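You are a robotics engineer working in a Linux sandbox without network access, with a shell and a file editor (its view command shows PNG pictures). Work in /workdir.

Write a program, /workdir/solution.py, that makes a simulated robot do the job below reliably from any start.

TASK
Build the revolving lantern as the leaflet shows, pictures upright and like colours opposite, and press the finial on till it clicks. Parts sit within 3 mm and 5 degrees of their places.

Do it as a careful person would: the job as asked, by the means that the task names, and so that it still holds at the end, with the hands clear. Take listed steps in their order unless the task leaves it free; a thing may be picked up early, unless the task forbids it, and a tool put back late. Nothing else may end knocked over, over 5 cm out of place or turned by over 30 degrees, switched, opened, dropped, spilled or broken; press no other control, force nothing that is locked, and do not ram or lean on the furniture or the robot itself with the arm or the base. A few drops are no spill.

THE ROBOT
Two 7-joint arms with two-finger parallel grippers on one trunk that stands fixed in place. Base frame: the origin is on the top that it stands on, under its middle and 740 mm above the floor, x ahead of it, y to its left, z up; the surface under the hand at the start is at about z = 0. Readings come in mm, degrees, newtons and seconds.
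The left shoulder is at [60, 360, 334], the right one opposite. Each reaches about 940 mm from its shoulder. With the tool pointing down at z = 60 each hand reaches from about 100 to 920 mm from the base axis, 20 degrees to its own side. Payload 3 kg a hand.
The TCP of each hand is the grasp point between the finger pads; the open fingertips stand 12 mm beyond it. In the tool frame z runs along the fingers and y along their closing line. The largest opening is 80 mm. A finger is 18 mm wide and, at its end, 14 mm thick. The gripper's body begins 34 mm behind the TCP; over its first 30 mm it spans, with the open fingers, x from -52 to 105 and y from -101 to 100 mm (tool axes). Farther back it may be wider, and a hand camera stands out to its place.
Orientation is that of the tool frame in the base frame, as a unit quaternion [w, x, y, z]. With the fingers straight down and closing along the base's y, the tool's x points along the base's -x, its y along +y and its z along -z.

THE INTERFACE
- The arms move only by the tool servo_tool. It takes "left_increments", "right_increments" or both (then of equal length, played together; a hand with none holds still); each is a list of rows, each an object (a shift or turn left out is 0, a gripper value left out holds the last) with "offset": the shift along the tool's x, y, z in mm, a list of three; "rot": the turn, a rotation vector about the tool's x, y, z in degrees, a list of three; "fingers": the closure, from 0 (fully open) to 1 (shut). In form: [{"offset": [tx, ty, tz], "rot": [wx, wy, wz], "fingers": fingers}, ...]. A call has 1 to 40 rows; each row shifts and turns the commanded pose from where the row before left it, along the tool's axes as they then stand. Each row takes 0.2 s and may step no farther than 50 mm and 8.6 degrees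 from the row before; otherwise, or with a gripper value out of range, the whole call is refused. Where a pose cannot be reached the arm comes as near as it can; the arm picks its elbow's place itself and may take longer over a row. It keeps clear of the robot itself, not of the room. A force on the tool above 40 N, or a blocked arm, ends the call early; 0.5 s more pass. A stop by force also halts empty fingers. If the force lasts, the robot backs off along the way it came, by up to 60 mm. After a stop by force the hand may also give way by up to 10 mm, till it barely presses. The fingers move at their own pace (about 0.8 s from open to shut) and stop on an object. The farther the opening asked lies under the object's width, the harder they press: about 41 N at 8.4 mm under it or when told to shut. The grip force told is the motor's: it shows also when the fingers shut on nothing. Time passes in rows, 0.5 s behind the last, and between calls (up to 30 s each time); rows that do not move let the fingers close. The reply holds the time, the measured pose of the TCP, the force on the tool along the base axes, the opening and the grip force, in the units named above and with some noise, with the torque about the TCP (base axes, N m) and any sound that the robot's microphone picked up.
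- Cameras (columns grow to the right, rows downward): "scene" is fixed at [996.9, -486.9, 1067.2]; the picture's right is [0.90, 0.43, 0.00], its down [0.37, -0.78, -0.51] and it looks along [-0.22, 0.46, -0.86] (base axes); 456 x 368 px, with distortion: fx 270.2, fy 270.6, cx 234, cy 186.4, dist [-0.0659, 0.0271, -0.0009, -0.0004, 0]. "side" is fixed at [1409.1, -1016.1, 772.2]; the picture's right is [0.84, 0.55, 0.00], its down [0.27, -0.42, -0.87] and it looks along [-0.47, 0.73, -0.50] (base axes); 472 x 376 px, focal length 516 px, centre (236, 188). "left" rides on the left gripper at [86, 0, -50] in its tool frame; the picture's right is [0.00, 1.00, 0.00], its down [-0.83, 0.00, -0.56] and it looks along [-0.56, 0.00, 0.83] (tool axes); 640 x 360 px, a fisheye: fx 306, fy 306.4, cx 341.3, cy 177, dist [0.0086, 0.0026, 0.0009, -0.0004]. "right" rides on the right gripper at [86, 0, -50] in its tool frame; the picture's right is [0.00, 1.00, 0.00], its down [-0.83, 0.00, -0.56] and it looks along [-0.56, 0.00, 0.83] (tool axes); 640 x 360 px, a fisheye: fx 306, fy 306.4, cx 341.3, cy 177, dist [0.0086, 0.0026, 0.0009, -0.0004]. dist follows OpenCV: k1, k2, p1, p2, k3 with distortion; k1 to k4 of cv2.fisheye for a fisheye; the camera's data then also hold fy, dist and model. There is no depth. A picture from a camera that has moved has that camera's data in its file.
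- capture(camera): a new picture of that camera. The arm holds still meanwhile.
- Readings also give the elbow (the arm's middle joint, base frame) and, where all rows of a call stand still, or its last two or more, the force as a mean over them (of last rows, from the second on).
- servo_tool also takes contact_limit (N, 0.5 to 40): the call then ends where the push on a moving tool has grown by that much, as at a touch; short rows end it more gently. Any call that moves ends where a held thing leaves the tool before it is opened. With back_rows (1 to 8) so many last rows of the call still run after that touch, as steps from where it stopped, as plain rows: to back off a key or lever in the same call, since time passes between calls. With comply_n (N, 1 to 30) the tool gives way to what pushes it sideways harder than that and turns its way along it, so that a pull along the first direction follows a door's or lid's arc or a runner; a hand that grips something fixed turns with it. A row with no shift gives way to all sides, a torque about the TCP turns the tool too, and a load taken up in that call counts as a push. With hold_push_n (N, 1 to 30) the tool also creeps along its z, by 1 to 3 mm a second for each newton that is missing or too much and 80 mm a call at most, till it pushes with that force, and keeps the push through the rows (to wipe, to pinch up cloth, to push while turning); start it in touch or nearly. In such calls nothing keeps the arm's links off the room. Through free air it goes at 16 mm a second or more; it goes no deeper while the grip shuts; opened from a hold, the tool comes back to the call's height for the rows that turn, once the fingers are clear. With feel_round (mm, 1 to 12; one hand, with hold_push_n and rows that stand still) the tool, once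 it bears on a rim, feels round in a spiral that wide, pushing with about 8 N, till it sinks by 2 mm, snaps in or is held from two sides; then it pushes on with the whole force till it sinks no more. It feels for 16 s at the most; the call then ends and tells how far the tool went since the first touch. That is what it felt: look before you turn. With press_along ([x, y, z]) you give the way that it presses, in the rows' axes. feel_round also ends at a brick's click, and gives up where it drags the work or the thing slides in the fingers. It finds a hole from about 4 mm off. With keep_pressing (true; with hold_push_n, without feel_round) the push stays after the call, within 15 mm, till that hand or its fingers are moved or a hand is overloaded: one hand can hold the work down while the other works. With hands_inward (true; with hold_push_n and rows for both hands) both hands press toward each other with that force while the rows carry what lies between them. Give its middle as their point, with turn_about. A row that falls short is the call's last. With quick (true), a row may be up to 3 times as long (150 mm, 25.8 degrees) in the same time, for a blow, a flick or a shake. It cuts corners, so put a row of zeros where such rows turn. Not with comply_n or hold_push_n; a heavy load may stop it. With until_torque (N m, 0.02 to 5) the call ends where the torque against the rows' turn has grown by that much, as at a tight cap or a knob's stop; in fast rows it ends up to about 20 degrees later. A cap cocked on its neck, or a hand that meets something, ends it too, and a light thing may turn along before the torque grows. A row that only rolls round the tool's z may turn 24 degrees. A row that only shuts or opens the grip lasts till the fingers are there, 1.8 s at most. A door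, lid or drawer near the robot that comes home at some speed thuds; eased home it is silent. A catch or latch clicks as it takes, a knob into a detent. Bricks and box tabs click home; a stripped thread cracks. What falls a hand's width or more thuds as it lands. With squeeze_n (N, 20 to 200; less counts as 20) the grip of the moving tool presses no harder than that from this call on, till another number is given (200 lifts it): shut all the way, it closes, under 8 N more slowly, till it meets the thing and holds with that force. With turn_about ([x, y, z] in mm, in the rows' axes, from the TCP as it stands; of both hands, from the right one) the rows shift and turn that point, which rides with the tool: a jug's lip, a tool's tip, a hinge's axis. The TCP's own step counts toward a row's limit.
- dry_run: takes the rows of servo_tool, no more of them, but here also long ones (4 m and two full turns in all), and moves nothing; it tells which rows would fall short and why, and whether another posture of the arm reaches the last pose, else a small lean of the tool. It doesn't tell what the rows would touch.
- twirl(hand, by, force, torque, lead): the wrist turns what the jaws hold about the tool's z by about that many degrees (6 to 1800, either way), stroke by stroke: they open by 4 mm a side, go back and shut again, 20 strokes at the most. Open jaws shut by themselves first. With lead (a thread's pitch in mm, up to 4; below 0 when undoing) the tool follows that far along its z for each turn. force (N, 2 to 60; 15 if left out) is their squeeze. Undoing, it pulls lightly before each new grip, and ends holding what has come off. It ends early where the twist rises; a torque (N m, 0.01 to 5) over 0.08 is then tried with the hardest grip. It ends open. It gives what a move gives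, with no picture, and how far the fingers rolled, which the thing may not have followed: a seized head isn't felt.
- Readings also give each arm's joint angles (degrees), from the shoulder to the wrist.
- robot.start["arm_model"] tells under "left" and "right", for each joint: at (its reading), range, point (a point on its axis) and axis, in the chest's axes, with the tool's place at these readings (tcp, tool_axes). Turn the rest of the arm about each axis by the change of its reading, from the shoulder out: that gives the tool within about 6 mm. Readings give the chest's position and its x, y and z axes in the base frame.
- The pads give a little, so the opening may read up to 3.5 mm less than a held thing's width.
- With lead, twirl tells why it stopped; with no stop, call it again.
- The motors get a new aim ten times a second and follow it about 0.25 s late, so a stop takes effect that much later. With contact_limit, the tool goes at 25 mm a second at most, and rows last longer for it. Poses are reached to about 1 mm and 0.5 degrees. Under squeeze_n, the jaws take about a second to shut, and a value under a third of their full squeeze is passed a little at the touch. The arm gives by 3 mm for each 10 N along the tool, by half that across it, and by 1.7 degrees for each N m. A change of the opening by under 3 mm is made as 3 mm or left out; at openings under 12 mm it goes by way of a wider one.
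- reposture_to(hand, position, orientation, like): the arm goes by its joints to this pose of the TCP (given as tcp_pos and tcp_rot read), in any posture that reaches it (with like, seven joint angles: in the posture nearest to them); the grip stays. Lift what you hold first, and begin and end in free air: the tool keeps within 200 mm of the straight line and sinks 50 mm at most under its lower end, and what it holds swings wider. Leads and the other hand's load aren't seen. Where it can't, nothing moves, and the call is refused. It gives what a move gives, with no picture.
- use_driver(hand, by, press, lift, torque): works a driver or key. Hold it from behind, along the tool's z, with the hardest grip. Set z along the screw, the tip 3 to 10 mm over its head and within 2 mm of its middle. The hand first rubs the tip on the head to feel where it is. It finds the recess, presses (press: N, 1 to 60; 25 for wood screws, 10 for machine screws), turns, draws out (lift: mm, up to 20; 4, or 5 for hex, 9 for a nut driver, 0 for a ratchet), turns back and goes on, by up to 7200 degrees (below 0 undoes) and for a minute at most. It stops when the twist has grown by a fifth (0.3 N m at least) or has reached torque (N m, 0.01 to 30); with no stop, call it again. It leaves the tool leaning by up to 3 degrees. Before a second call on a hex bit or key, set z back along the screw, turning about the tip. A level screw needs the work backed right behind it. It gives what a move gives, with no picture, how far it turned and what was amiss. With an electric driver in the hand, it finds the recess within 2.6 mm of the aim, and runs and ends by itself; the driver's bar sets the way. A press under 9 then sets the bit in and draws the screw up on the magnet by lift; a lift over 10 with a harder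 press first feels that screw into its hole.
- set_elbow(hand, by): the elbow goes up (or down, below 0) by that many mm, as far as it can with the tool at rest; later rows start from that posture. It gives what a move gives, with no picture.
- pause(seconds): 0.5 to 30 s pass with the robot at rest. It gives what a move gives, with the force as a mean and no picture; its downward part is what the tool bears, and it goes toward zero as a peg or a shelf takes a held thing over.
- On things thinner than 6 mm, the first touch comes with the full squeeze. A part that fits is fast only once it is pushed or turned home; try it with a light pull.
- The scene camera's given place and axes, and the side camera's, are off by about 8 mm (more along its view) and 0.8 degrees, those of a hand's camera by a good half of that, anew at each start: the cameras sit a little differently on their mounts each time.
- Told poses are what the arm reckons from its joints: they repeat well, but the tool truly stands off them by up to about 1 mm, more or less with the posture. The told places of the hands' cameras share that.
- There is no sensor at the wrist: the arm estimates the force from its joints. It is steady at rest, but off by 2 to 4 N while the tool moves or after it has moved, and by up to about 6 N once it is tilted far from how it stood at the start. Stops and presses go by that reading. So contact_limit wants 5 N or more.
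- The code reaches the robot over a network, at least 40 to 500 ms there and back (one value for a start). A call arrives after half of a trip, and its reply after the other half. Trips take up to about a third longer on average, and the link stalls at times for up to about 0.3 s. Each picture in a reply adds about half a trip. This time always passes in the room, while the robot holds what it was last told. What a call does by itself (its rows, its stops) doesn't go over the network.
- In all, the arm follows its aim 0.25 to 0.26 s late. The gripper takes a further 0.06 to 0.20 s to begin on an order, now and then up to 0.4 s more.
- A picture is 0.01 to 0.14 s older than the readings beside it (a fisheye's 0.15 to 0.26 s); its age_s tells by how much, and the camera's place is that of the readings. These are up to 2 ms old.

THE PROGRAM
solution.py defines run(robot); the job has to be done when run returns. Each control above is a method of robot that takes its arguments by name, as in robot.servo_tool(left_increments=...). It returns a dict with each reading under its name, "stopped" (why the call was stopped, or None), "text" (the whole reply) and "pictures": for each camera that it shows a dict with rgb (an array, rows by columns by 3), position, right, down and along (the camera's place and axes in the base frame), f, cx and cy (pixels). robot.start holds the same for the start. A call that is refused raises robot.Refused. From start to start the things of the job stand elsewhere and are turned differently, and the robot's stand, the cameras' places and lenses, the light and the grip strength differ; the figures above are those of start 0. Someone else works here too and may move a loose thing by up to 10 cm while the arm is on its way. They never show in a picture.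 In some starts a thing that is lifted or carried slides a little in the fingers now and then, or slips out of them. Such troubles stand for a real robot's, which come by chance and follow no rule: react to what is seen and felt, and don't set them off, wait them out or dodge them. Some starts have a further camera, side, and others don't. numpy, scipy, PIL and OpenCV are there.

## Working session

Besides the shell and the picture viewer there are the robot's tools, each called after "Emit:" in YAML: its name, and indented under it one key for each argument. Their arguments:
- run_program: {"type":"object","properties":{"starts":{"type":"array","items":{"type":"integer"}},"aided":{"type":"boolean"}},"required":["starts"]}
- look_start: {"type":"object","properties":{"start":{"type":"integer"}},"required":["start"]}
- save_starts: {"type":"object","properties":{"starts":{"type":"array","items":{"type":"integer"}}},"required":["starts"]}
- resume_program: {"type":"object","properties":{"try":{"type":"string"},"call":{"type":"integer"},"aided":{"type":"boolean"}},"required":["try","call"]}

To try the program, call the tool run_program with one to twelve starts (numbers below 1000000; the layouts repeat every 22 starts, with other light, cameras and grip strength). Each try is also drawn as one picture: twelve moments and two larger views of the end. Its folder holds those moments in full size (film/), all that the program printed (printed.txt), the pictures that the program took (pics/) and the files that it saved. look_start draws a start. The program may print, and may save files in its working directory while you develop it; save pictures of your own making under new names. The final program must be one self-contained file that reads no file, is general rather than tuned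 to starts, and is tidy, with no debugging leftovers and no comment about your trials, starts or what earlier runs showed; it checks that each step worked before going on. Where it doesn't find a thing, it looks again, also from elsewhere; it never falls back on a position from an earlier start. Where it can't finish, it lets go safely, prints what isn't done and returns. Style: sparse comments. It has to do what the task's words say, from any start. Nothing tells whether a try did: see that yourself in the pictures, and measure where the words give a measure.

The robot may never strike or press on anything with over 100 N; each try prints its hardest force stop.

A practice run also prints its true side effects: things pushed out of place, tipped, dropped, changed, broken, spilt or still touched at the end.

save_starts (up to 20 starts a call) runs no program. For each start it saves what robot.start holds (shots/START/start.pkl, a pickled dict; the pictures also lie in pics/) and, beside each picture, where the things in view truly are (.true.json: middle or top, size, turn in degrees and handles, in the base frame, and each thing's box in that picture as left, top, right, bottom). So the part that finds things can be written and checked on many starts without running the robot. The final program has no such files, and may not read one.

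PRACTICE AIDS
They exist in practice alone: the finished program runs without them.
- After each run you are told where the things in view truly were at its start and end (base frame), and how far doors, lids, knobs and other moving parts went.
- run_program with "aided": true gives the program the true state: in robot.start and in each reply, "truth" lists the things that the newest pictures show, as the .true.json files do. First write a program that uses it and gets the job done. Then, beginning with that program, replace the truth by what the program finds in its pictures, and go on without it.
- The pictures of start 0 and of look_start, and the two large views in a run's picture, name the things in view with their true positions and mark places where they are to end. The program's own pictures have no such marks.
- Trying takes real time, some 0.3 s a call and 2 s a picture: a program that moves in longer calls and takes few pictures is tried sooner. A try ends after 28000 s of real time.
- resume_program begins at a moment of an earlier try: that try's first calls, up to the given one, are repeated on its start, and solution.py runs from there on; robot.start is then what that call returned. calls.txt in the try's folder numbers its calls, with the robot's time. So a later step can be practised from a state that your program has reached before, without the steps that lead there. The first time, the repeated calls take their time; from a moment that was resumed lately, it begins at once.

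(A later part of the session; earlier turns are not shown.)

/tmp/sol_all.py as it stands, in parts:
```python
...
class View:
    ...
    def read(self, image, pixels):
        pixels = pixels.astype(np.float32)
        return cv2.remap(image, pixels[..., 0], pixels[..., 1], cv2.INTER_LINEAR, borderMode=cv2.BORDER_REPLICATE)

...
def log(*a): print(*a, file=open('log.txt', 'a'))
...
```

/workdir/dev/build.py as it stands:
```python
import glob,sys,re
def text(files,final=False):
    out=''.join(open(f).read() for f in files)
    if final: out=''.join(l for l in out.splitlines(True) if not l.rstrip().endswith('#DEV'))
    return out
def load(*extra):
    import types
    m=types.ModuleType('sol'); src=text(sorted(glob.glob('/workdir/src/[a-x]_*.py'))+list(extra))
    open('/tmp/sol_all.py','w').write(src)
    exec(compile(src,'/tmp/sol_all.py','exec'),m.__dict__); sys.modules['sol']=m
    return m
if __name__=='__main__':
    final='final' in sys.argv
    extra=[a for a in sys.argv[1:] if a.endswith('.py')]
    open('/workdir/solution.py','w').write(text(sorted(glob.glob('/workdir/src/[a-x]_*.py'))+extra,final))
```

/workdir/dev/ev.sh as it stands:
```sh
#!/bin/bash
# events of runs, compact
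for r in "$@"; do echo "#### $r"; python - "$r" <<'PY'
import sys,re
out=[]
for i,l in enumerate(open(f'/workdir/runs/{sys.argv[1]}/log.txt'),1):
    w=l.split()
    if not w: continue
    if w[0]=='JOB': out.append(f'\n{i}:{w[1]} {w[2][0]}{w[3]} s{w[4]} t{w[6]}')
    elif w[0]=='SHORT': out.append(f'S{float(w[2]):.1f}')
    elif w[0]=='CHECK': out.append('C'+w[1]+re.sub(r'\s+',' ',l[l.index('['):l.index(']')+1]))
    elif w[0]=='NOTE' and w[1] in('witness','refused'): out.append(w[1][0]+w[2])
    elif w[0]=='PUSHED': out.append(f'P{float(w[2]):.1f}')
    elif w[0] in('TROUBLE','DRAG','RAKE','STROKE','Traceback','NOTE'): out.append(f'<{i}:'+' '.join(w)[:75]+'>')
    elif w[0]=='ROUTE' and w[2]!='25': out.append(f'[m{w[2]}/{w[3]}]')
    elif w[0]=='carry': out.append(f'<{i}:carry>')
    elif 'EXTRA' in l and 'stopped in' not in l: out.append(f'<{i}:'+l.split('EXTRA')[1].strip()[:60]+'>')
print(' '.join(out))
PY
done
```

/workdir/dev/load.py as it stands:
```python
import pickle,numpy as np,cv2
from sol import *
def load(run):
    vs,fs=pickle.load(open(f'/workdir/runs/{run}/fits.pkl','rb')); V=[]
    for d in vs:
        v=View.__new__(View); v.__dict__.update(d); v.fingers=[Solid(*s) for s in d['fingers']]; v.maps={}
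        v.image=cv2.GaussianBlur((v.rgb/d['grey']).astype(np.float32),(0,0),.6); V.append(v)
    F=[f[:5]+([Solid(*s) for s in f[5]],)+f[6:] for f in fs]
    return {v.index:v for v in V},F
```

```bash
cd /workdir; dev/ev.sh 048_start67 048_start77 048_start64 048_start53 048_start59
```

```text
#### 048_start67
<14:NOTE posture [ 6. -0. -6. 0. 0. -0. -0.]> 
79:light r0 s0.89 t10 w0.55 S0.1 C0.91[ 0.51 -0.08 0.06] 
174:spindle l0 s0.81 t-15 <214:NOTE slid [0.2 1. 3.9]> <217:NOTE helper 12.5 [-0.4 1. -1.5] [1.4 0. 1.6]> <222:NOTE deep [-0.21 -0.23 41.75] [ 0.6 1. -0.8] [-0.2 -0.6 1. ]> <229:NOTE onward 0.58> w0.45 <253:NOTE slid [-2.9 -1.5 -5.2]> S0.4 C0.79[-0.51 1.2 0.15] 
313:drum l0 s0.88 t-10 w0.87 S1.0 C0.79[-0.95 0.21 0.82] <407:DRAG post stand post#0 left [18. -0. 0.] 0.321 0.0 0.89> 
436:post#3 l3 s0.84 t20 w0.47 S0.1 C0.62[-0.36 -0.3 0.13] 
534:post#0 l2 s0.64 t35 w0.66 S-0.0 C0.57[ 0.38 -0.31 -0.19] 
634:post#2 l1 s0.89 t0 w0.66 S0.6 C0.84[-0.19 -0.13 0.15] 
734:post#1 l0 s0.96 t-5 w0.48 S0.3 C0.75[-0.04 -0.26 0.11] <835:DRAG base post#1 left [-34. 22. 0.] 0.228 0.004 0.99> <837:carry> <838:carry> <872:DRAG base post#2 right [-34. 22. 0.] 0.239 0.004 0.98> 
926:panel#0 l2 s0.72 t25 <964:{'heard': 'thud'}> <965:TROUBLE the panel slipped out of the fingers> <1222:NOTE posture [ 7. 0. -7. -0. 0. 0. -0.]>
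#### 048_start77
<12:NOTE posture [ 6. -0. -7. 0. 1. -0. -0.]> <46:NOTE posture [ 7. -0. -7. 0. 0. 0. -0.]> <77:carry> <78:carry> <85:NOTE posture [ 6. -0. -7. 0. 0. -0. -0.]> <107:RAKE light 0.2077861830739556 ('left', 'post#0') 15> <131:STROKE 0.31857544842871677 0.290176334290702 [897.85 209.95 2.5 ] [-10.35 -> w0.41 S0.6 C0.56[-0.13 -0.03 -0.03] 
232:light l0 s0.39 t-30 w0.53 S0.7 C0.69[-0.09 -0.77 0.24] 
332:spindle l0 s0.82 t-15 <358:NOTE posture [ 7. 0. -7. -0. 0. 0. -0.]> <360:NOTE posture [ 7. -0. -7. 0. 1. 0. 0.]> <376:NOTE helper 12.8 [-2.5 -3. 3.8] [ 1.2 -0.4 -1.4]> <381:NOTE deep [-0.27 -0.35 46.43] [-2.6 -3.2 3.8] [ 0.4 -0.3 0.8]> <388:NOTE onward 0.97> w0.49 S0.2 C0.77[-0.24 -0.31 0.2 ] 
471:drum l0 s0.73 t-20 w0.93 S1.0 C0.73[ 4.52 -1.87 1.55] <567:TROUBLE the drum does not sit right> 
571:drum r0 s0.92 t0 w0.83 <608:NOTE slid [-2.7 0.4 -6.7]> S0.8 C0.76[ 0.4 -0.11 0.55] 
665:post#0 l3 s0.94 t5 w0.43 S0.1 C0.85[-0.11 -0.28 -0.17] 
762:post#1 l2 s0.89 t10 <782:TROUBLE the post slipped out of the fingers> 
807:post#2 l0 s0.82 t0 [m12/3] w0.44 S10.5 S9.2 S9.2 S9.2 <982:NOTE slid [ 2.8 -0.1 -9.1]> S0.1 C0.41[-0.53 -2.7 0.26] 
1000:post#3 l2 s0.85 t10 w0.61 S0.1 C0.77[ 0.1 0.21 -0.04] 
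1107:post#1 l1 s0.95 t-5 <1126:TROUBLE the post was missed>
#### 048_start64
<13:NOTE posture [ 6. -0. -6. 0. 0. -0. -0.]> <47:NOTE posture [ 7. -0. -7. -0. 0. 0. -0.]> <77:RAKE finial 0 None None> <80:RAKE light 0.09104187779450662 ('right', 'post#0') 0> <101:STROKE 0.21630632616262757 0.1660269439432991 [901.56 -73.37 2.5 ] [-42.43 > w0.44 S0.1 C0.78[0.03 0.08 0.33] 
202:light r0 s0.36 t-30 w0.42 S1.1 C0.71[-0.18 0.01 0.15] <299:RAKE finial 0 None None> 
302:spindle r0 s0.8 t25 <330:NOTE posture [ 9. -0. -9. 0. 0. 1. 0.]> <346:NOTE helper 12.5 [-2.7 0.9 4.6] [ 1.7 0.8 -3.8]> <351:NOTE deep [-0.73 0.12 45.4 ] [1.5 0.4 2.9] [-2. 0.9 1.1]> <357:NOTE onward 0.95> w0.46 S0.5 C0.76[-0.72 0.19 0.25] <438:RAKE finial 0 None None> 
441:drum l0 s0.6 t30 w0.85 S1.2 C0.55[-0.15 0.29 0.91] <543:RAKE finial 0.03883671446645036 ('left', 'post#3') 14> <569:STROKE 0.059810898257101355 0.04819844675604144 [896.42 254.22 2.5 ] [ -29.> <603:STROKE 0.12184111625790205 0.06893808430950656 [895.16 162.19 2.5 ] [-42.5 > w0.27 S-0.6 C0.74[ 0.51 0.12 -0.24] <714:carry> 
749:post#0 l0 s0.85 t-10 w0.31 <776:NOTE posture [ 9. 0. -9. 0. -1. 0. 0.]> S0.5 C0.69[-0.23 0.01 0.04] 
851:post#1 l1 s0.9 t-5 <857:NOTE posture [-9. 0. 8. 0. 1. -0. -0.]> w0.45 S0.5 C0.8[0.29 0.2 0.14] 
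953:post#2 l3 s0.79 t20 w0.6 S0.6 C0.69[-0.32 0.34 0.26] 
1055:post#3 l2 s0.96 t0 w0.6 S0.4 C0.9[ 0.13 -0.09 0.19] <1155:DRAG panel stand panel#1 left [31. 6. -0.] 0.207 0.001 0.96> 
1214:panel#3 l1 s0.55 t5 w0.59 S-0.3 C0.76[-0.06 -0.07 -0.31] 
1327:panel#0 l2 s0.71 t10 w0.73 S-0.5 C0.71[-0.49 -0.72 -0.34] 
1442:panel#1 l3 s0.68 t30 w0.28 S0.0 S-0.1 C0.83[-0.6 -0.44 -0.24] 
1576:panel#2 l0 s0.93 t0 w0.26 S-0.5 C0.67[ 0.31 -0.39 -0.22] 
1689:frame r0 s0.94 t10 <1701:TROUBLE the frame could not be reached> 
1720:frame r0 s0.77 t30 w0.34 <1744:NOTE posture [ 37. 1. -38. -0. 2. 1. -1.]> S6.7 P6.6 S6.6 P6.8 S6.9 P6.9 S6.8 P6.7 <1941:TROUBLE the frame does not go into its place> 
1958:frame r0 s0.83 t30 <1978:TROUBLE the base is not where it was>
#### 048_start53
<13:NOTE posture [ 6. -0. -6. 0. 0. -0. -0.]> <76:RAKE finial 0.1145951616138985 ('right', 'post#0') 1> <97:STROKE 0.25716320706512463 0.22577866630525784 [ 929.17 -171.9 2.5 ] [-38.6> w0.49 S0.4 C0.66[ 0.49 -0.13 0.19] <217:RAKE light 0.10278260063760863 ('left', 'post#0') 15> <239:STROKE 0.21596272551271134 0.17404666194055776 [906.8 420.32 2.5 ] [-57.5 9> w0.51 S0.1 C0.59[-0.06 0.42 0.1 ] 
340:light l0 s0.69 t20 w0.6 S0.0 C0.79[ 0.41 -0.49 -0.03] 
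437:spindle l0 s0.82 t-15 <463:NOTE posture [ 8. -0. -9. 0. 0. 0. 0.]> <479:NOTE helper 12.7 [ 2.1 5.2 -1.6] [ 0.6 0.1 -2. ]> <484:NOTE deep [-0.12 -0.06 46.24] [ 1.4 4. -1.2] [ 0.6 -0.4 -1. ]> <491:NOTE onward 0.97> w0.49 S0.3 C0.73[-0.06 0.87 0. ] 
575:drum l0 s0.66 t40 <587:TROUBLE the drum is not where it was> 
607:drum l0 s0.55 t40 w0.93 S0.8 C0.63[0.42 0.16 0.93] <708:DRAG post stand post#0 left [ 39. -12. -0.] 0.398 0.0 0.88> 
741:post#3 l0 s0.85 t0 w0.43 S0.4 C0.8[-0.03 -0.27 0.17] 
843:post#2 l1 s0.94 t5 w0.67 S0.1 C0.88[-0.58 -0.01 0.04] 
949:post#1 l2 s0.83 t-10 w0.6 S0.3 C0.91[-0.25 -0.4 0.16] 
1048:post#0 l3 s0.98 t0 w0.46 S-0.7 C0.92[ 0.2 -0.23 -0.02] <1145:DRAG panel stand panel#1 left [40. 3. -0.] 0.22 0.001 0.95> 
1204:panel#0 l0 s0.53 t0 <1230:{'left hand out of reach, approached as far as the arm can':> <1231:{'left hand out of reach, approached as far as the arm can':> <1233:TROUBLE the panel could not be reached> 
1324:panel#0 l0 s0.47 t0 <1353:{'left hand out of reach, approached as far as the arm can':> <1354:{'left hand out of reach, approached as far as the arm can':> <1356:TROUBLE the panel could not be reached> 
1450:panel#0 l1 s0.21 t20 <1479:{'left hand out of reach, approached as far as the arm can':> <1480:{'left hand out of reach, approached as far as the arm can':> <1482:TROUBLE the panel could not be reached> 
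1576:panel#0 l1 s0.2 t-20 <1602:{'left hand out of reach, approached as far as the arm can':> <1603:{'left hand out of reach, approached as far as the arm can':> <1605:TROUBLE the panel could not be reached> 
1696:panel#0 l1 s0.19 t20 <1722:{'left hand out of reach, approached as far as the arm can':> <1723:{'left hand out of reach, approached as far as the arm can':> <1725:TROUBLE the panel could not be reached> 
1816:panel#0 l2 s0.13 t30 <1830:TROUBLE the panel stand is not where it was>
#### 048_start59
<13:NOTE posture [ 7. -0. -7. 0. 0. -0. -0.]> <47:NOTE posture [ 6. 0. -6. -0. 0. 0. -0.]> <78:carry> <79:carry> <100:TROUBLE the finial slipped out of the fingers> <120:carry> <121:carry> 
148:light l0 s0.15 t-20 w0.35 S0.7 C0.87[ 0.01 -0.73 0.09] 
245:spindle r0 s0.83 t30 <289:NOTE helper 12.5 [-5.8 -0.2 4.2] [1.3 0.6 1.3]> <294:NOTE deep [-0.11 0.05 44.74] [-3.6 0.2 3.6] [0.1 0.3 0.5]> <299:NOTE posture [-7. 0. 7. -0. 1. 0. -0.]> <301:NOTE onward 0.97> w0.37 S1.1 C0.02[ 0.2 -0.54 -0.07] <381:TROUBLE the spindle does not show in its place> <404:NOTE posture [-6. 0. 7. -0. -1. 0. 1.]>
```

```bash
cd /workdir; cat dev/lg.sh; cat src/i_body.py
```

```text
#!/bin/bash
# short log: no pauses/repos/plain servos
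sed -n "${2:-1,\$}p" /workdir/runs/$1/log.txt | grep -v -E "\] (pause|repos)|^  view|servo .  p" | sed -e 's/the force on the tool changed.*//' -e "s/'contact_limit'/cl/" | cut -c1-190


# ---------------------------------------------------------------- moving and looking

Load = namedtuple('Load', 'name in_hand start carrier origin')
CAMERA = pose(86, 0, -50, pitch=-34)
# Tool poses (point, heading, tilt, spin) from which the right hand looks the table over; the left mirrors them.
SURVEY = (((700, -200, 390), 0, 0, -100), ((600, -330, 400), 0, -15, 180), ((720, -480, 380), 0, 0, 90),
          ((720, -160, 380), 10, 5, 100), ((790, -110, 340), 15, 25, 15), ((790, -430, 340), 0, 25, 0))
PARKING = ((520, -470, 440), 0, 0, 90)


class Body:
    """The robot with what it knows of its surroundings."""

    def __init__(self, robot):
        self.robot, self.state = robot, robot.start
        self.arms = {hand: Arm(hand, self.state['chest position']) for hand in HANDS}
        self.scene, self.clutter = Scene(), []
        self.loads, self.aims, self.clicked = dict.fromkeys(HANDS), {}, False
        self.mounts = {hand: np.eye(4) for hand in HANDS}
        self.greys = {hand: np.full(3, 128.) for hand in HANDS}

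    def call(self, control, **arguments):
        try:
            self.state = getattr(self.robot, control)(**arguments)
        except self.robot.Refused as refusal:
            raise Refusal(f'a move was refused: {refusal}')
        self.clicked |= any(sound in str(self.state.get('heard')) for sound in ('snap', 'click'))
        return self.state['stopped']

    def tool(self, hand):
        T = moved(np.eye(4), self.state[hand + '_tcp_pos'])
        T[:3, :3] = Rotation.from_quat(np.roll(self.state[hand + '_tcp_rot'], -1)).as_matrix()
        return T

    def joints(self, hand):
        return self.arms[hand].from_readings(self.state[hand + '_joint angles'])

    def gap(self, hand):
        return self.state[hand + '_finger_gap']

    def force(self, hand):
        return np.array(self.state[hand + '_ft_force'], float)

    def held(self, hand):
        return self.tool(hand) @ self.loads[hand].in_hand

    def obstacles(self, but=(), scene=None):
        return (scene or self.scene).solids(but) + self.clutter + [TABLE, box(200, 900, 0, 130, 245)]

    def bulk(self, hand, q, margin=0.):
        """Solids that cover an arm and its hand."""
        balls = self.arms[hand].balls(q, [(0, -55, -50, 75), (0, 55, -50, 75), (50, 0, -60, 75)]).reshape(-1, 4)
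        return [ball(r + margin, 0)._replace(pose=pose(x, y, z)) for x, y, z, r in balls]

    def glide(self, hand, T, speed=150., gap=None, **options):
        """Moves the tool straight to T or, with a contact limit, till it touches."""
        change = inv(self.tool(hand)) @ T
        shift, turn = change[:3, 3], rotvec(change[:3, :3])
        n = int(max(np.linalg.norm(shift) / (.2 * speed), np.linalg.norm(turn) / 6)) + 1
        rows = [{'offset': (shift @ twist(np.r_[0, 0, 0, turn * i / n])[:3, :3] / n).tolist(),
                 'rot': (turn / n).tolist()} for i in range(n)]
        if gap is not None:
            rows[0]['fingers'] = 1 - gap / 80
        for i in range(0, n, 40):
            stopped = self.call('servo_tool', **{hand + '_increments': rows[i:i + 40]}, **options)
            if stopped and 'contact_limit' not in options:
                raise Failed(f'the {hand} arm was stopped: {stopped}')
            if stopped:
                return stopped

    def nudge(self, hand, shift, speed=150., **options):
        return self.glide(hand, moved(self.tool(hand), shift), speed, **options)

    def fingers(self, hand, gap, **options):
        self.call('servo_tool', **{hand + '_increments': [{'fingers': 1 - gap / 80}]}, **options)

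    def travel(self, hand, goal):
        """Takes the arm to the joint pose by a clear way."""
        arm, load = self.arms[hand], self.loads[hand]
        balls = arm.hand_balls(self.gap(hand))
        if load:
            # It may slide down in the fingers.
            shapes = [solids_of(load.name, moved(load.in_hand, -sag * self.tool(hand)[2, :3])) for sag in (0, 14)]
            balls = np.vstack([balls, *map(cover, shapes)])
        solids, self.aims[hand] = self.obstacles() + self.bulk(OTHER[hand], self.joints(OTHER[hand])), goal
        for margin in (25, 12, 4):
            legs = route(arm, self.joints(hand), goal, balls, solids, margin)
            if legs:
                break
        else:
            raise NoWay(f'the {hand} arm finds no clear way')
        log('ROUTE', hand, margin, len(legs) - 1)  #DEV
        # Given a long leg at once, the robot would choose a way of its own.
        for a, b in zip(legs, legs[1:]):
            for q in np.linspace(a, b, int(np.abs(b - a).max()) + 2)[1:]:
                self.swing(hand, q)

    def swing(self, hand, q, halvings=3):
        """Goes straight to a joint pose; a way that is refused as a whole is taken in halves."""
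        T = self.arms[hand].frames(q)[0, 7]
        try:
            stopped = self.call('reposture_to', hand=hand, position=T[:3, 3].tolist(), like=self.arms[hand].to_readings(q),
                                orientation=np.roll(Rotation.from_matrix(T[:3, :3]).as_quat(), 1).tolist())
        except Refusal:
            log('NOTE refused', halvings)  #DEV
            if not halvings:
                raise
            self.swing(hand, (self.joints(hand) + q) / 2, halvings - 1)
            return self.swing(hand, q, halvings - 1)
        if stopped:
            raise Failed(f'the {hand} arm was stopped on its way: {stopped}')

    def posture(self, hand, point, heading, tilt, spin):
        s = self.arms[hand].side
        T = tool_pose(np.multiply(point, [1, s, 1]), heading * s, tilt, spin * s)
        return self.arms[hand].solve(T[None], np.zeros(1))[0]

    def park(self, hand):
        q = self.posture(hand, *PARKING)
        if np.abs(q - self.joints(hand)).max() > .1:
            try:
                self.travel(hand, q)
            except NoWay:
                self.travel(OTHER[hand], self.posture(OTHER[hand], *PARKING))
                self.travel(hand, q)

    def approach(self, hand, goal):
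        """Travels once the other arm is out of the way."""
        self.park(OTHER[hand])
        self.travel(hand, goal)

    def look(self, hand, past_load=True, settle=True):
        if settle:
            self.call('pause', seconds=.5)
        view = View(self.robot.capture(camera=hand)['pictures'][hand], hand, self.tool(hand), self.gap(hand))
        view.pose = view.told @ self.mounts[hand]
        self.greys[hand] = view.balance(self.greys[hand])
        if past_load and self.loads[hand]:
            view.fingers += solids_of(self.loads[hand].name, self.held(hand))
        return view

    def survey(self):
        views = []
        for hand in HANDS:
            for viewpoint in SURVEY:
                self.approach(hand, self.posture(hand, *viewpoint))
                views.append(self.look(hand))
        return views

    def get_bearings(self):
        """Rises clear of the table, looks it over, sets the cameras' mounts right and finds all parts."""
        for hand in HANDS:
            self.nudge(hand, UP * max(0, 420 - self.tool(hand)[2, 3]), 220, gap=80)
        self.scene.poses['unknown'] = pose()
        self.park('right')
        views = self.survey()
        del self.scene.poses['unknown']
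        self.mounts = calibrate(views)
        for v in views:
            v.pose = v.told @ self.mounts[v.hand]
        self.scene.find_leaflets(views)
        for kind in LOOSE:
            if kind in ('base', 'finial'):
                maps = Maps(views, self.scene.solids(), y_range=(-680, 640))
            if self.scene.find(kind, views, maps) <= FOUND:
                raise Failed(f'the {kind} is nowhere to be seen')
        self.clutter = Maps(views, self.scene.solids(), (500, 920), (-560, 560)).clutter()
        return views
```

```bash
cd /workdir; sed -n 920,975p runs/048_start67/log.txt | cut -c1-220; echo; sed -n 755,810p runs/048_start77/log.txt | cut -c1-220
```

```text
  fit 431 base v[83] share 0.81 d[-1.11  0.66 -0.    0.   -0.    6.42] at [727.33  16.8   -0.22] yaw 90.3 lean 0.0
  fit 432 base v[83] share 0.81 d[-0.93  0.88 -0.    0.   -0.   -5.55] at [727.33  16.81  -0.22] yaw 90.3 lean 0.0
  fit 433 base v[83] share 0.81 d[-1.02  4.77 -0.    0.   -0.    0.45] at [727.33  16.81  -0.22] yaw 90.3 lean 0.0
  fit 434 base v[83] share 0.82 d[-1.02 -3.22 -0.    0.   -0.    0.44] at [727.32  16.81  -0.22] yaw 90.3 lean 0.0
  fit 435 post v[83] share 0.93 d[-0.01  0.16  0.   -0.2   0.1  -0.59] at [674.72 -36.82   6.78] yaw 0.2 lean 0.3
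PLANS [('panel#0', 'l', 2, 0.72), ('panel#1', 'l', 3, 0.92), ('panel#2', 'l', 0, 0.93), ('panel#3', 'l', 1, 0.77)]
JOB panel#0 left 2 0.72 tilt 25
  [372 567.3] servo l  p[519.9 469.2 440.7] F[0.2 0.7 1.1] M[-0.13  0.14  0.05] g14.9  
ROUTE right 25 1
  [373 569.2] repos r  p[ 681.2 -204.1  288.4] F[-0.3  1.1  0.1] M[-0.07  0.    0.05] g30.0  
  [374 571.2] repos r  p[ 623.4 -356.8  377.2] F[-0.1  1.   0.1] M[-0.02  0.01  0.05] g30.0  
  [375 573.3] repos r  p[ 519.7 -470.2  440.7] F[-0.2  1.2  0.3] M[ 0.01  0.02 -0.1 ] g30.0  
ROUTE left 25 1
  [376 575.1] repos l  p[724.6 453.9 354.4] F[-0.5  0.4  0.6] M[-0.03 -0.08  0.04] g14.9  
  [377 577.2] repos l  p[853.3 418.8 169.9] F[0.9 1.7 0.5] M[-0.16 -0.07 -0.01] g14.9  
  [378 578.4] pause l  p[852.9 419.  170.7] F[1.  1.8 0.5] M[-0.18 -0.02  0.01] g14.9  
  view 84 left
  fit 436 panel stand v[84] share 0.95 d[ 0.13  0.03 -0.    0.   -0.   -0.09] at [799.6 404.8  -0. ] yaw 105.0 lean 0.0
  fit 437 panel stand v[84] share 0.94 d[ 0.19  0.04 -0.    0.   -0.    5.85] at [799.6  404.87  -0.  ] yaw 104.9 lean 0.0
  fit 438 panel stand v[84] share 0.95 d[ 0.08  0.03 -0.    0.   -0.   -6.04] at [799.61 404.75  -0.  ] yaw 105.0 lean 0.0
  fit 439 panel stand v[84] share 0.95 d[ 0.16  4.02 -0.    0.   -0.   -0.12] at [799.61 404.83  -0.  ] yaw 105.0 lean 0.0
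  fit 440 panel stand v[84] share 0.95 d[ 0.15 -3.96  0.    0.   -0.   -0.1 ] at [799.59 404.82  -0.  ] yaw 105.0 lean 0.0
  fit 441 panel v[84] share 0.86 d[-0.59 -0.14 -0.   -1.47 -0.   -0.11] at [853.5  418.63   8.  ] yaw 104.9 lean 1.5
  fit 442 panel v[84] share 0.88 d[-0.59 -0.34 -0.    0.93 -0.   -0.12] at [853.69 418.68   8.01] yaw 104.9 lean 1.6
  fit 443 panel v[84] share 0.11 d[-0.01  0.01  0.   -0.94 -0.    0.01] at [853.21 419.15   8.  ] yaw 105.0 lean 1.6
  fit 444 panel v[84] share 0.59 d[-0.07 -0.29 -0.    3.46  0.   -0.03] at [853.52 419.18   8.03] yaw 105.0 lean 1.5
  fit 445 panel v[84] share 0.00 d[ 0.  0. -0.  0.  0. -0.] at [853.21 419.16   8.  ] yaw 105.0 lean 5.0
  fit 446 panel v[84] share 0.15 d[-0.09  0.23 -0.   -0.83 -0.    0.15] at [856.88 420.05   8.  ] yaw 105.1 lean 0.8
  fit 447 panel v[84] share 0.88 d[-0.41  0.28  0.   -0.86  0.   -0.04] at [856.92 419.73   7.99] yaw 105.0 lean 3.4
  fit 448 panel v[84] share 0.00 d[-0.  0.  0.  0.  0.  0.] at [857.08 420.2    8.  ] yaw 105.0 lean 2.5
  fit 449 panel v[84] share 0.85 d[-0.56 -0.02  0.    1.49 -0.   -0.06] at [857.24 419.67   8.  ] yaw 104.9 lean 3.5
  fit 450 panel v[84] share 0.00 d[ 0. -0. -0.  0.  0. -0.] at [857.08 420.2    8.  ] yaw 105.0 lean 5.0
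  fit 451 panel v[84] share 0.77 d[-0.35 -0.07 -0.    0.68 -0.   -0.08] at [849.51 417.81   8.  ] yaw 104.9 lean 0.7
  fit 452 panel v[84] share 0.76 d[-0.19 -0.27 -0.    3.08 -0.   -0.06] at [849.66 418.01   8.01] yaw 104.9 lean 0.6
  fit 453 panel v[84] share 0.77 d[-0.36  0.14 -0.   -1.71 -0.   -0.07] at [849.31 417.74   8.01] yaw 104.9 lean 0.8
  fit 454 panel v[84] share 0.01 d[-0.01 -0.08 -0.    0.76  0.   -0.02] at [849.43 418.13   8.01] yaw 105.0 lean 4.2
  fit 455 panel v[84] share 0.05 d[-0.03  0.07  0.   -0.8  -0.    0.04] at [849.29 418.08   8.01] yaw 105.0 lean 4.2
  [380 580.7] servo l  p[851.2 418.  138.6] F[1.5 0.2 1.1] M[-0.05  0.12  0.06] g14.9  
  [381 582.6] servo l {'contact_limit': 8} p[851.2 418.1 110.9] F[0.1 1.3 1.5] M[-0.13  0.12  0.06] g14.9  
  [382 583.6] servo l  p[851.2 418.2 111.1] F[-0.1  1.6  1.8] M[-0.19  0.13  0.04] g4.0  
  [383 585.3] servo l  p[851.  417.9 135.5] F[ 1.1  0.4 -0.3] M[-0.24  0.2  -0.14] g4.0  
  [384 586.5] servo l  p[850.1 418.3 171.1] F[1.  0.6 0.1] M[-0.13  0.07  0.02] g4.0  
ROUTE left 25 3
  [385 588.0] repos l  p[862.2 426.9 221.9] F[ 1.1  1.3 -0.3] M[-0.13  0.04 -0.06] g4.0  
  [386 589.7] repos l  p[803.6  65.8 307.4] F[-2.1 -5.1  1.7] M[0.3  0.08 0.03] g0.0 stopped (left hand): the held thing left the tool; the commanded pose is no EXTRA {'heard': 'thud'}
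TROUBLE the panel slipped out of the fingers
  [387 590.8] servo l  p[806.9  74.5 306.1] F[0.3 0.4 1.3] M[-0.16  0.03  0.03] g11.9  
  [388 591.6] servo l  p[806.9  74.6 306.1] F[0.4 0.4 1.3] M[-0.16  0.04  0.02] g11.9  
  [389 592.8] pause l  p[806.9  74.6 306.1] F[0.4 0.4 1.3] M[-0.16  0.03  0.03] g11.9  
  view 85 left
ROUTE left 25 2
  [391 594.1] repos l  p[796.6  75.8 350.4] F[ 0.2  1.5 -1.1] M[-0.18  0.13 -0.04] g11.9  
  [392 595.9] repos l  p[803.4 103.2 339.6] F[ 1.3 -0.3  1.4] M[-0.11  0.16  0.15] g11.9  
  [393 597.7] repos l  p[789.9 110.6 340.6] F[0.5 0.6 0.5] M[-0.19  0.12  0.18] g11.9  
  [394 598.9] pause l  p[789.8 110.4 340.3] F[0.3 0.1 1.7] M[-0.14  0.1   0.18] g11.9  
  view 86 left

  fit 336 post v[70, 71] share 0.85 d[-0.14 -0.3  -1.22  0.13 -0.    0.43] at [760.39  41.78   6.18] yaw 83.4 lean 0.1
  fit 337 post v[70, 71] share 0.86 d[ 0.04 -0.28 -4.85  0.13  0.07  0.33] at [760.4   41.97   6.56] yaw 83.3 lean 0.1
  fit 338 post v[70, 71] share 0.72 d[ 1.15 -0.17 -6.55  0.13 -0.05 -0.15] at [760.43  43.07   8.86] yaw 82.8 lean 0.1
  fit 339 post v[70, 71] share 0.57 d[ 1.61 -0.08  0.36  0.12 -0.4  -1.34] at [760.39  43.45  19.77] yaw 81.6 lean 0.4
   CHECK 0.85 [-0.11 -0.28 -0.17] 0.13462603037741605
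== post3 call 317 t 474.5
PLANS [('post#1', 'l', 2, 0.89), ('post#2', 'l', 1, 0.96), ('post#3', 'l', 0, 0.95)]
JOB post#1 left 2 0.89 tilt 10
  [320 476.8] servo l  p[759.6  42.2 159.4] F[0.1 0.4 0.5] M[ 0.09  0.03 -0.07] g30.0  
ROUTE right 25 1
  [321 479.4] repos r  p[ 746.5 -312.1  356.8] F[-0.7  0.4  2.2] M[-0.17 -0.01 -0.12] g34.0  
  [322 481.3] repos r  p[ 519.9 -470.1  439.4] F[0.6 0.8 0.9] M[-0.18  0.14  0.11] g34.0  
ROUTE left 25 1
  [323 483.5] repos l  p[768.5 234.  178. ] F[-0.4 -0.3  0.5] M[ 0.1   0.02 -0.11] g30.0  
  [324 484.6] pause l  p[768.5 234.  177.9] F[-0.4 -0.3  0.6] M[ 0.08  0.02 -0.11] g30.0  
  view 72 left
  fit 340 post stand v[72] share 1.00 d[ 0.17  0.04 -0.   -0.   -0.   -0.06] at [768.19 235.15  -0.55] yaw 98.9 lean 0.0
  fit 341 post stand v[72] share 1.00 d[ 0.19  0.05 -0.   -0.   -0.    5.94] at [768.2  235.18  -0.55] yaw 98.9 lean 0.0
  fit 342 post stand v[72] share 1.00 d[ 0.23  0.04 -0.   -0.   -0.   -6.05] at [768.16 235.2   -0.55] yaw 98.9 lean 0.0
  fit 343 post stand v[72] share 1.00 d[ 0.17  4.04 -0.   -0.   -0.   -0.05] at [768.19 235.15  -0.55] yaw 98.9 lean 0.0
  fit 344 post stand v[72] share 1.00 d[ 0.2  -3.95 -0.   -0.   -0.   -0.06] at [768.18 235.18  -0.55] yaw 98.9 lean 0.0
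  fit 345 post v[72] share 0.95 d[-0.02 -0.01  0.    0.1  -0.45  0.09] at [768.2  235.13   6.45] yaw 99.0 lean 0.5
  [326 486.9] servo l  p[768.2 235.4 145.5] F[-1.9  0.   0.7] M[ 0.05 -0.32  0.17] g30.0  
  [327 488.8] servo l {'contact_limit': 8} p[768.4 234.2 118. ] F[-1.4 -0.8  1.7] M[ 0.13 -0.27  0.17] g30.0  
  [328 490.0] servo l  p[768.2 234.3 117.9] F[-1.4 -0.7  1.7] M[ 0.23 -0.32  0.12] g16.0  
  [329 491.6] servo l  p[768.2 234.  142.7] F[-0.4 -1.3  1.4] M[ 0.23 -0.19 -0.1 ] g16.0  
  [330 492.8] servo l  p[768.7 233.6 177.3] F[-1.  -1.7  0.5] M[ 0.17 -0.16 -0.03] g0.0 stopped in row 3 (left hand): the held thing left the tool; the commanded p 
TROUBLE the post slipped out of the fingers
  [331 493.9] servo l  p[768.8 233.6 177.4] F[-1.  -1.7  0.8] M[ 0.19 -0.16 -0.03] g12.0  
  [332 495.9] servo l  p[768.8 233.9 227. ] F[-1.3  0.5 -0.6] M[-0.03 -0.11 -0.13] g12.0  
  [333 497.1] pause l  p[768.7 233.6 226.9] F[-1.2  0.6 -0.7] M[-0.02 -0.11 -0.14] g12.0  
  view 73 left
ROUTE left 25 1
  [335 499.3] repos l  p[755.8 221.3 268.7] F[-0.7 -0.4  1.4] M[ 0.08 -0.04  0.  ] g12.0  
  [336 501.2] repos l  p[739.1 211.7 310.1] F[-1.9 -1.2  0.1] M[ 0.24 -0.16 -0.11] g12.0  
  [337 503.0] repos l  p[721.5 204.2 350.7] F[-0.6  0.   0.6] M[ 0.1   0.05 -0.21] g12.0  
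  [338 504.8] repos l  p[700.  200.1 390.3] F[-0.4 -0.6  2.1] M[ 0.19 -0.21 -0.06] g12.0  
  [339 506.0] pause l  p[700.1 200.2 390.4] F[-0.2 -0.5  1.4] M[ 0.14 -0.17 -0.06] g12.0  
  view 74 left
ROUTE left 25 1
  [341 508.2] repos l  p[722.7 183.8 376.6] F[-0.5  0.6  0.1] M[ 0.   -0.14  0.17] g12.0  
  [342 510.3] repos l  p[742.7 165.9 366.3] F[-0.6 -0.2  0.1] M[ 0.01 -0.03 -0.04] g12.0  
  [343 512.3] repos l  p[761.1 148.1 355.8] F[-2.   0.3  1.6] M[ 0.07 -0.13 -0.09] g12.0  
  [344 514.3] repos l  p[777.2 129.3 347.7] F[-3.3  0.9 -0.4] M[ 0.07 -0.24 -0.03] g12.0  
  [345 516.3] repos l  p[789.4 110.  340.3] F[-0.9  0.7  1.1] M[ 0.13 -0.14  0.22] g12.0  
  [346 517.4] pause l  p[789.6 110.1 340.3] F[-1.   1.1  0.6] M[ 0.12 -0.14  0.16] g12.0  
  view 75 left
  fit 346 post v[73, 74, 75] share 0.00 d[ 0.  0.  0.  0.  0. -0.] at [654.9   54.93   6.4 ] yaw 83.0 lean 0.0
  fit 347 post v[73, 74, 75] share 0.00 d[ 0.  0.  0.  0.  0. -0.] at [641.93 -50.27   6.4 ] yaw 83.0 lean 0.0
  fit 348 post v[73, 74, 75] share 0.00 d[ 0.  0.  0.  0.  0. -0.] at [747.13 -63.25   6.4 ] yaw 83.0 lean 0.0
  fit 349 post v[73, 74, 75] share 0.46 d[-0.01 -0.06 -0.    1.3  -0.27 -0.01] at [768.25 235.15   6.45] yaw 98.9 lean 1.3
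PLANS [('post#1', 'l', 2, 0.77), ('post#2', 'l', 0, 0.82), ('post#3', 'l', 1, 0.77)]
JOB post#2 left 0 0.82 tilt 0
  [348 519.5] servo l  p[789.6 110.1 340.2] F[-1.   1.2  0.6] M[ 0.11 -0.16  0.15] g30.0  
ROUTE left 25 1
  [349 521.7] repos l  p[791.1 144.1 304.1] F[-2.7  0.6  0.9] M[ 0.01 -0.32  0.19] g30.0  
```

View /workdir/runs/048_start67/film.png

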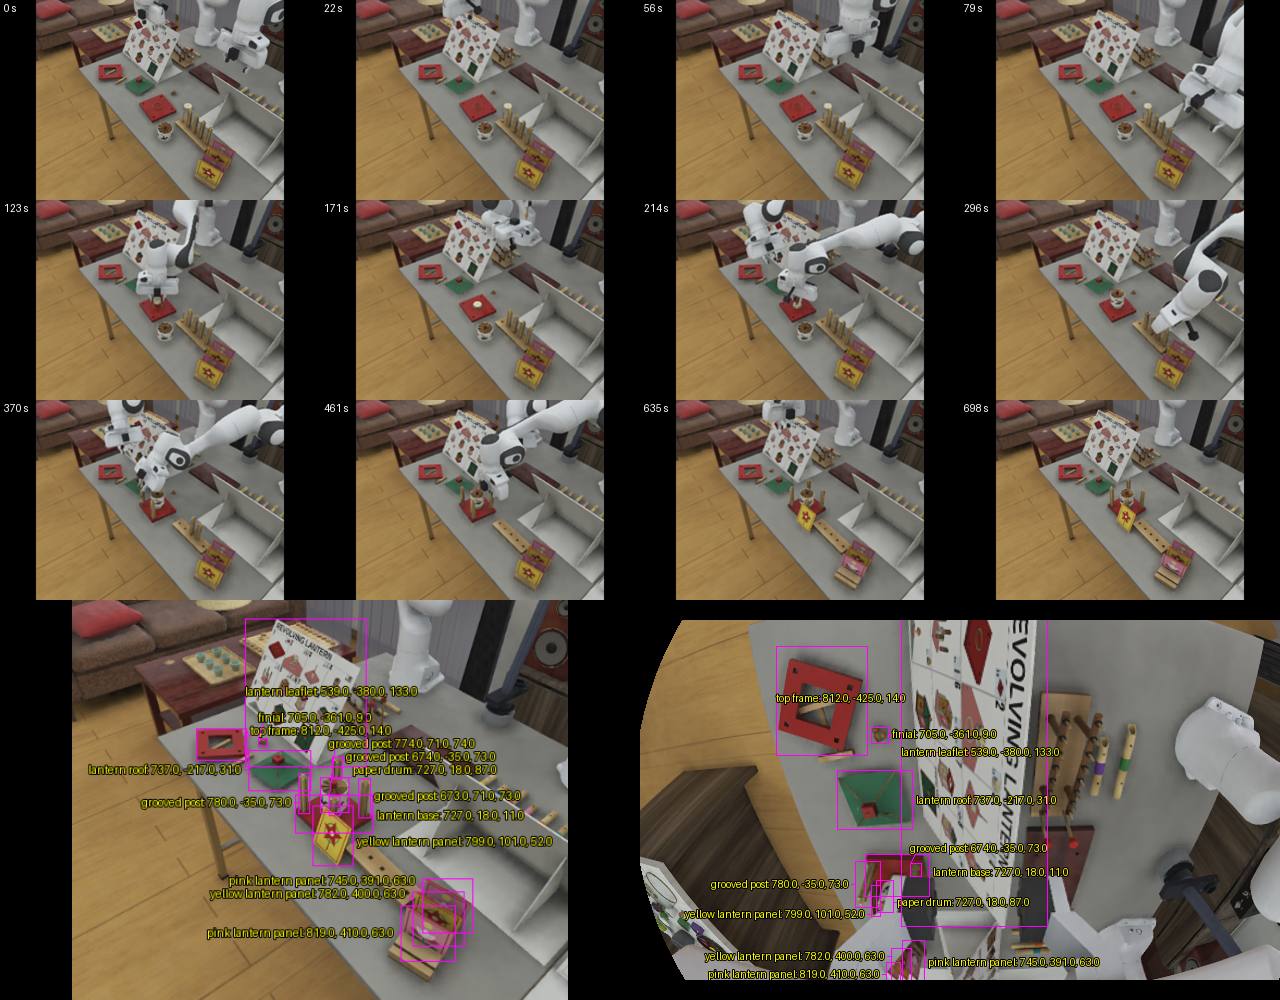

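```bash
cd /workdir; python - <<'E'
import glob,re,os
for f in sorted(glob.glob('runs/*/log.txt')):
    L=open(f).read().split('\n')
    job=None
    for i,l in enumerate(L):
        if l.startswith(('JOB','RAKE','   carry')): job=l[:40]
        if 'slipped out' in l or 'left the tool' in l:
            if 'slipped out' in l and 'left the tool' in L[i-1]: continue
            # find the grasp
            calls=[x for x in L[:i+1] if re.match(r'\s+\[\d+ ',x)]
            last=calls[-1]
            h=last.split()[3]
            g=lambda x: float(re.search(r' g([\d.]+)',x).group(1))
            t=lambda x: float(x.split()[1][:-1])
            p=lambda x: re.search(r'p\[([^\]]*)\]',x).group(1).split()
            own=[x for x in calls if x.split()[3]==h]
            k=len(own)-2
            while k>0 and abs(g(own[k-1])-g(own[-2]))<3: k-=1
            print(f.split('/')[1], job, '| dt %.1f'%(t(last)-t(own[k])), 'n',len(own)-1-k, last.split()[2], 'from',p(own[k]),'at',p(last), 'thud' in last)
E
```

```text
019_start2 JOB light right 0 0.57 tilt -30 | dt 7.8 n 5 repos from ['846.3', '-46.4', '22.2'] at ['687.1', '-77.5', '73.'] False
026_start43 JOB light left 0 0.41 tilt -30 | dt 16.0 n 6 servo from ['849.6', '9.2', '21.6'] at ['726.7', '4.5', '52.6'] False
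047_start55 JOB finial right 0 0.59 tilt 70 | dt 5.6 n 4 repos from ['756.9', '-213.7', '16.8'] at ['761.9', '-176.3', '143.8'] True
047_start55 JOB finial right 0 0.59 tilt 70 | dt 5.6 n 4 repos from ['756.9', '-213.7', '16.8'] at ['761.9', '-176.3', '143.8'] True
048_start59    carry option left [270.  30.] 0.04668 | dt 7.2 n 4 repos from ['816.8', '-65.', '15.3'] at ['786.', '-119.2', '106.8'] False
048_start67 JOB panel#0 left 2 0.72 tilt 25 | dt 6.1 n 4 repos from ['851.2', '418.2', '111.1'] at ['803.6', '65.8', '307.4'] True
048_start77 JOB post#1 left 2 0.89 tilt 10 | dt 2.8 n 2 servo from ['768.2', '234.3', '117.9'] at ['768.7', '233.6', '177.3'] False
```

```bash
cd /workdir; cat dev/t18.py | head -30; cat dev/fv.py | head -40; ls runs/048_start77/pics | wc -l; ls runs/048_start77/pics | sed -n 70,90p
```

```text
import build,sys
build.load()
from load import *
from meas import sheet
V,F=load(sys.argv[1]); c=np.array(eval(sys.argv[2]),float); ims=[]
for a in sys.argv[3:]:
    v=V[int(a)]; p=v.project(c); r=int(62*306/np.linalg.norm(c-v.eye))
    im=cv2.getRectSubPix(v.rgb,(2*r,2*r),tuple(map(float,p)))[::-1,::-1,::-1]
    im=np.ascontiguousarray(cv2.resize(im,(500,500),interpolation=cv2.INTER_CUBIC)); cv2.putText(im,a,(3,14),0,.5,(255,0,0),2); ims.append(im)
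sheet(ims,W=1520)
import build,sys
build.load()
from load import *
from meas import sheet
def draw(v,kind,T,others,scale=3,pad=30,reach=3,full=False,raw=False):
    im=cv2.resize(v.rgb[:,:,::-1],None,fx=scale,fy=scale,interpolation=cv2.INTER_CUBIC)
    P,px,n,pa=visible_outline(v,placed(T,LOOKS[kind] if isinstance(kind,str) else [Solid(*s) for s in kind]),others)
    if len(P) and not raw:
        off,sure=trace(v,px,n,pa,reach)
        for p,o,s in zip(px,off,sure):
            c=(0,255,0) if s>.4 and abs(o)<1 else (0,255,255) if s>.4 else (255,0,255)
            cv2.circle(im,tuple(np.rint(((p+.5)*scale-.5)*4).astype(int)),4,c,-1,cv2.LINE_AA,2)
    if not full:
        if not len(P): px=v.project(T[:3,3])[None]
        a=np.maximum(px.min(0)-pad,0)*scale; b=(px.max(0)+pad)*scale
        im=im[int(a[1]):int(b[1]),int(a[0]):int(b[0])]
    return np.ascontiguousarray(im[::-1,::-1])
if __name__=='__main__':
    V,F=load(sys.argv[1]); ims=[]; scale=3
    for a in sys.argv[2:]:
        if a[0]=='x': scale=float(a[1:]); continue
        if a[0]=='v': im=np.ascontiguousarray(cv2.resize(V[int(a[1:])].rgb[::-1,::-1,::-1],None,fx=scale,fy=scale,interpolation=cv2.INTER_CUBIC))
        else:
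            f=F[int(a.rstrip('ro'))]; im=draw(V[f[0][0 if 'o' in a else -1]],f[1] if f[1] in SHAPES else f[8],f[3],f[5],scale,raw=a[-1]=='r')
        cv2.putText(im,a,(3,14),0,.5,(255,0,0),2); ims.append(im)
    sheet(ims,W=1600)
228
187_right.png
192_left.json
192_left.png
193_right.json
193_right.png
197_left.json
197_left.png
198_right.json
198_right.png
205_left.json
205_left.png
218_left.json
218_left.png
236_left.json
236_left.png
237_right.json
237_right.png
240_left.json
240_left.png
241_right.json
241_right.png
```

View /workdir/runs/048_start77/film.png

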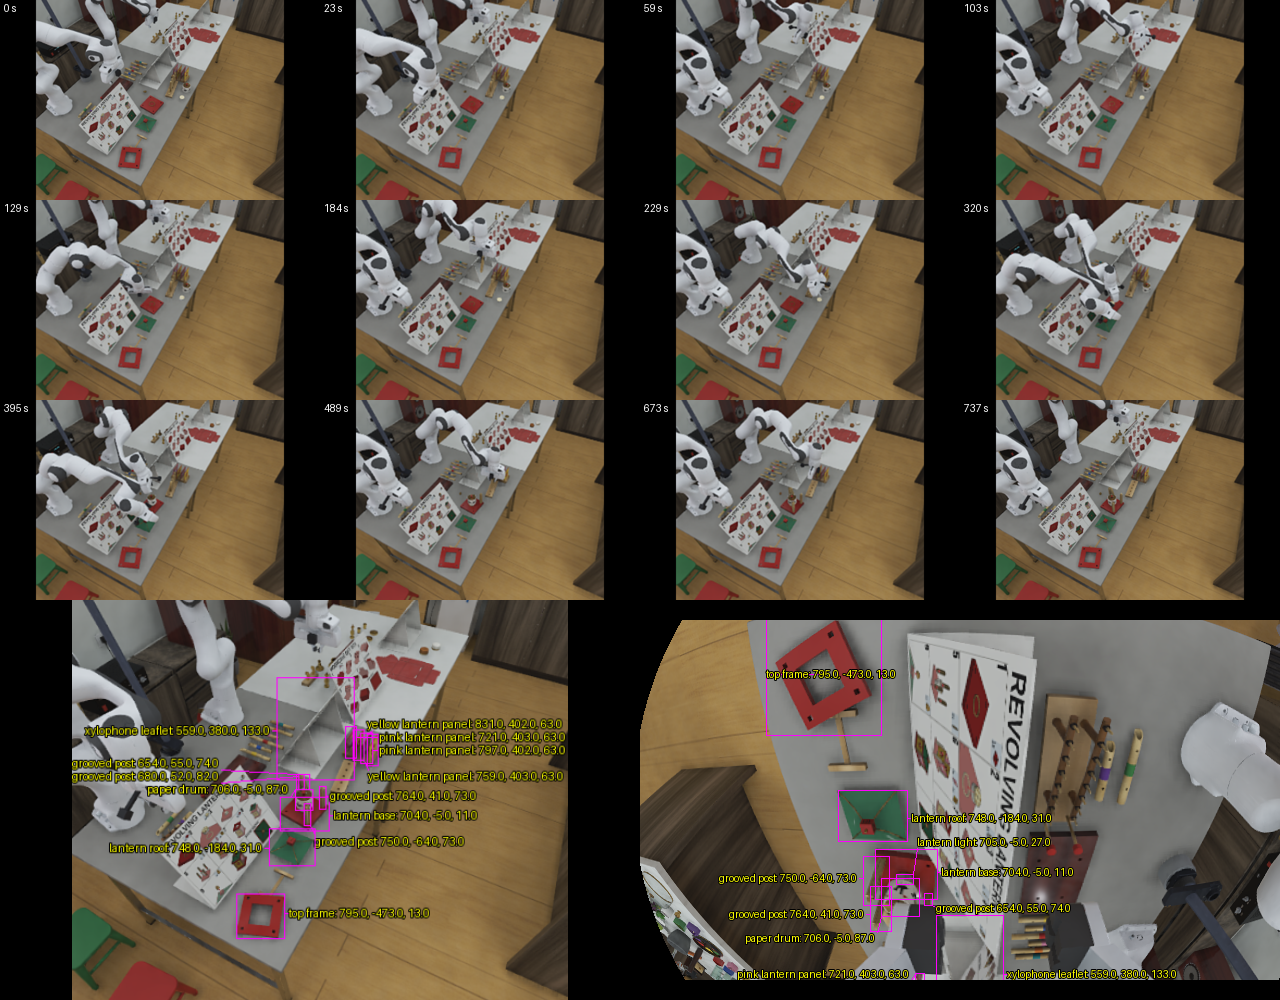

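```bash
cd /workdir/dev; python fv.py 048_start77 x1.2 v72 v73 v74 v75 v76 v77; sed -n 810,850p ../runs/048_start77/log.txt | grep -v "^  fit" | cut -c1-160
```

```text
  [349 521.7] repos l  p[791.1 144.1 304.1] F[-2.7  0.6  0.9] M[ 0.01 -0.32  0.19] g30.0  
  [350 523.8] repos l  p[788.9 178.1 270.5] F[-1.2 -0.4  1.1] M[ 0.19 -0.2   0.07] g30.0  
  [351 525.8] repos l  p[783.  211.  237.4] F[-1.5 -0.7  1. ] M[ 0.09 -0.16  0.14] g30.0  
  [352 527.9] repos l  p[774.4 243.5 206.9] F[-1.2  0.3 -0.2] M[-0.03 -0.32  0.01] g30.0  
  [353 530.0] repos l  p[761.8 275.1 175.8] F[0.1 0.1 0.5] M[-0.06 -0.1   0.19] g30.0  
  [354 531.1] pause l  p[762.  274.9 176.2] F[0.  0.  0.6] M[-0.07 -0.09  0.19] g30.0  
  view 76 left
  [356 532.7] servo l  p[762.2 274.9 144.4] F[-1.5  0.8  2.2] M[-0.02 -0.18  0.15] g30.0  
  [357 534.5] servo l {'contact_limit': 8} p[762.  275.6 116.2] F[ 0.3 -0.3  1.7] M[0.05 0.11 0.21] g30.0  
  [358 536.0] servo l  p[762.  275.6 116.2] F[ 0.3 -0.3  1.8] M[0.04 0.1  0.2 ] g16.0  
  [359 537.6] servo l  p[761.8 275.5 141.4] F[-0.4  0.1  0.1] M[ 0.   -0.03 -0.07] g16.0  
  [360 538.9] servo l  p[761.4 275.9 175.8] F[-0.6  0.3 -0.7] M[ 0.07 -0.07  0.  ] g16.0  
ROUTE left 12 3
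  [361 543.2] repos l  p[737.5 263.7 204.7] F[-0.6  0.  -0.1] M[ 0.09  0.02 -0.01] g16.0  
  [362 544.7] repos l  p[741.8 207.5 234.6] F[-0.5 -0.2 -0.3] M[0.23 0.24 0.19] g16.0  
  [363 546.3] repos l  p[739.6 153.  266.7] F[-1.7 -0.4 -0.6] M[-0.06 -0.25 -0.11] g16.0  
  [364 548.3] repos l  p[723.5 125.3 237.1] F[-2.  -0.2 -0.1] M[ 0.03 -0.18  0.24] g16.0  
  [365 550.4] repos l  p[704.5  99.1 209.4] F[ 0.1 -0.1 -0.2] M[ 0.15 -0.02  0.1 ] g16.0  
  [366 552.4] repos l  p[680.9  75.7 183.1] F[0.3 0.6 0.7] M[-0.07  0.07  0.15] g16.0  
  [367 554.5] repos l  p[654.9  55.1 157.4] F[-2.3 -0.7  0.6] M[ 0.19 -0.28  0.18] g16.0  
NOTE witness 0.44 [-276.69 -159.75  116.29]
ROUTE right 25 3
  [368 557.5] repos r  p[ 532.6 -421.5  410. ] F[1.1 1.3 1.2] M[-0.19  0.09  0.03] g34.0  
  [369 560.3] repos r  p[ 548.4 -340.   370.4] F[1.3 1.2 0.8] M[-0.13  0.23 -0.05] g34.0  
  [370 562.5] repos r  p[ 533.8 -216.8  310.9] F[-1.1  0.1  1.6] M[-0.24 -0.02  0.09] g34.0  
  [371 564.4] repos r  p[461.7 -97.5 308.6] F[-0.4  0.4  0.8] M[ 0.08  0.03 -0.03] g34.0  
  [372 565.9] repos r  p[ 477.4 -104.9  205.1] F[-0.4  0.3  2.7] M[-0.22  0.3   0.07] g34.0  
  [373 567.0] pause r  p[ 477.5 -105.   205.2] F[-0.6  0.4  2.7] M[-0.23  0.3   0.06] g34.0  
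  view 77 left
  view 78 right
```

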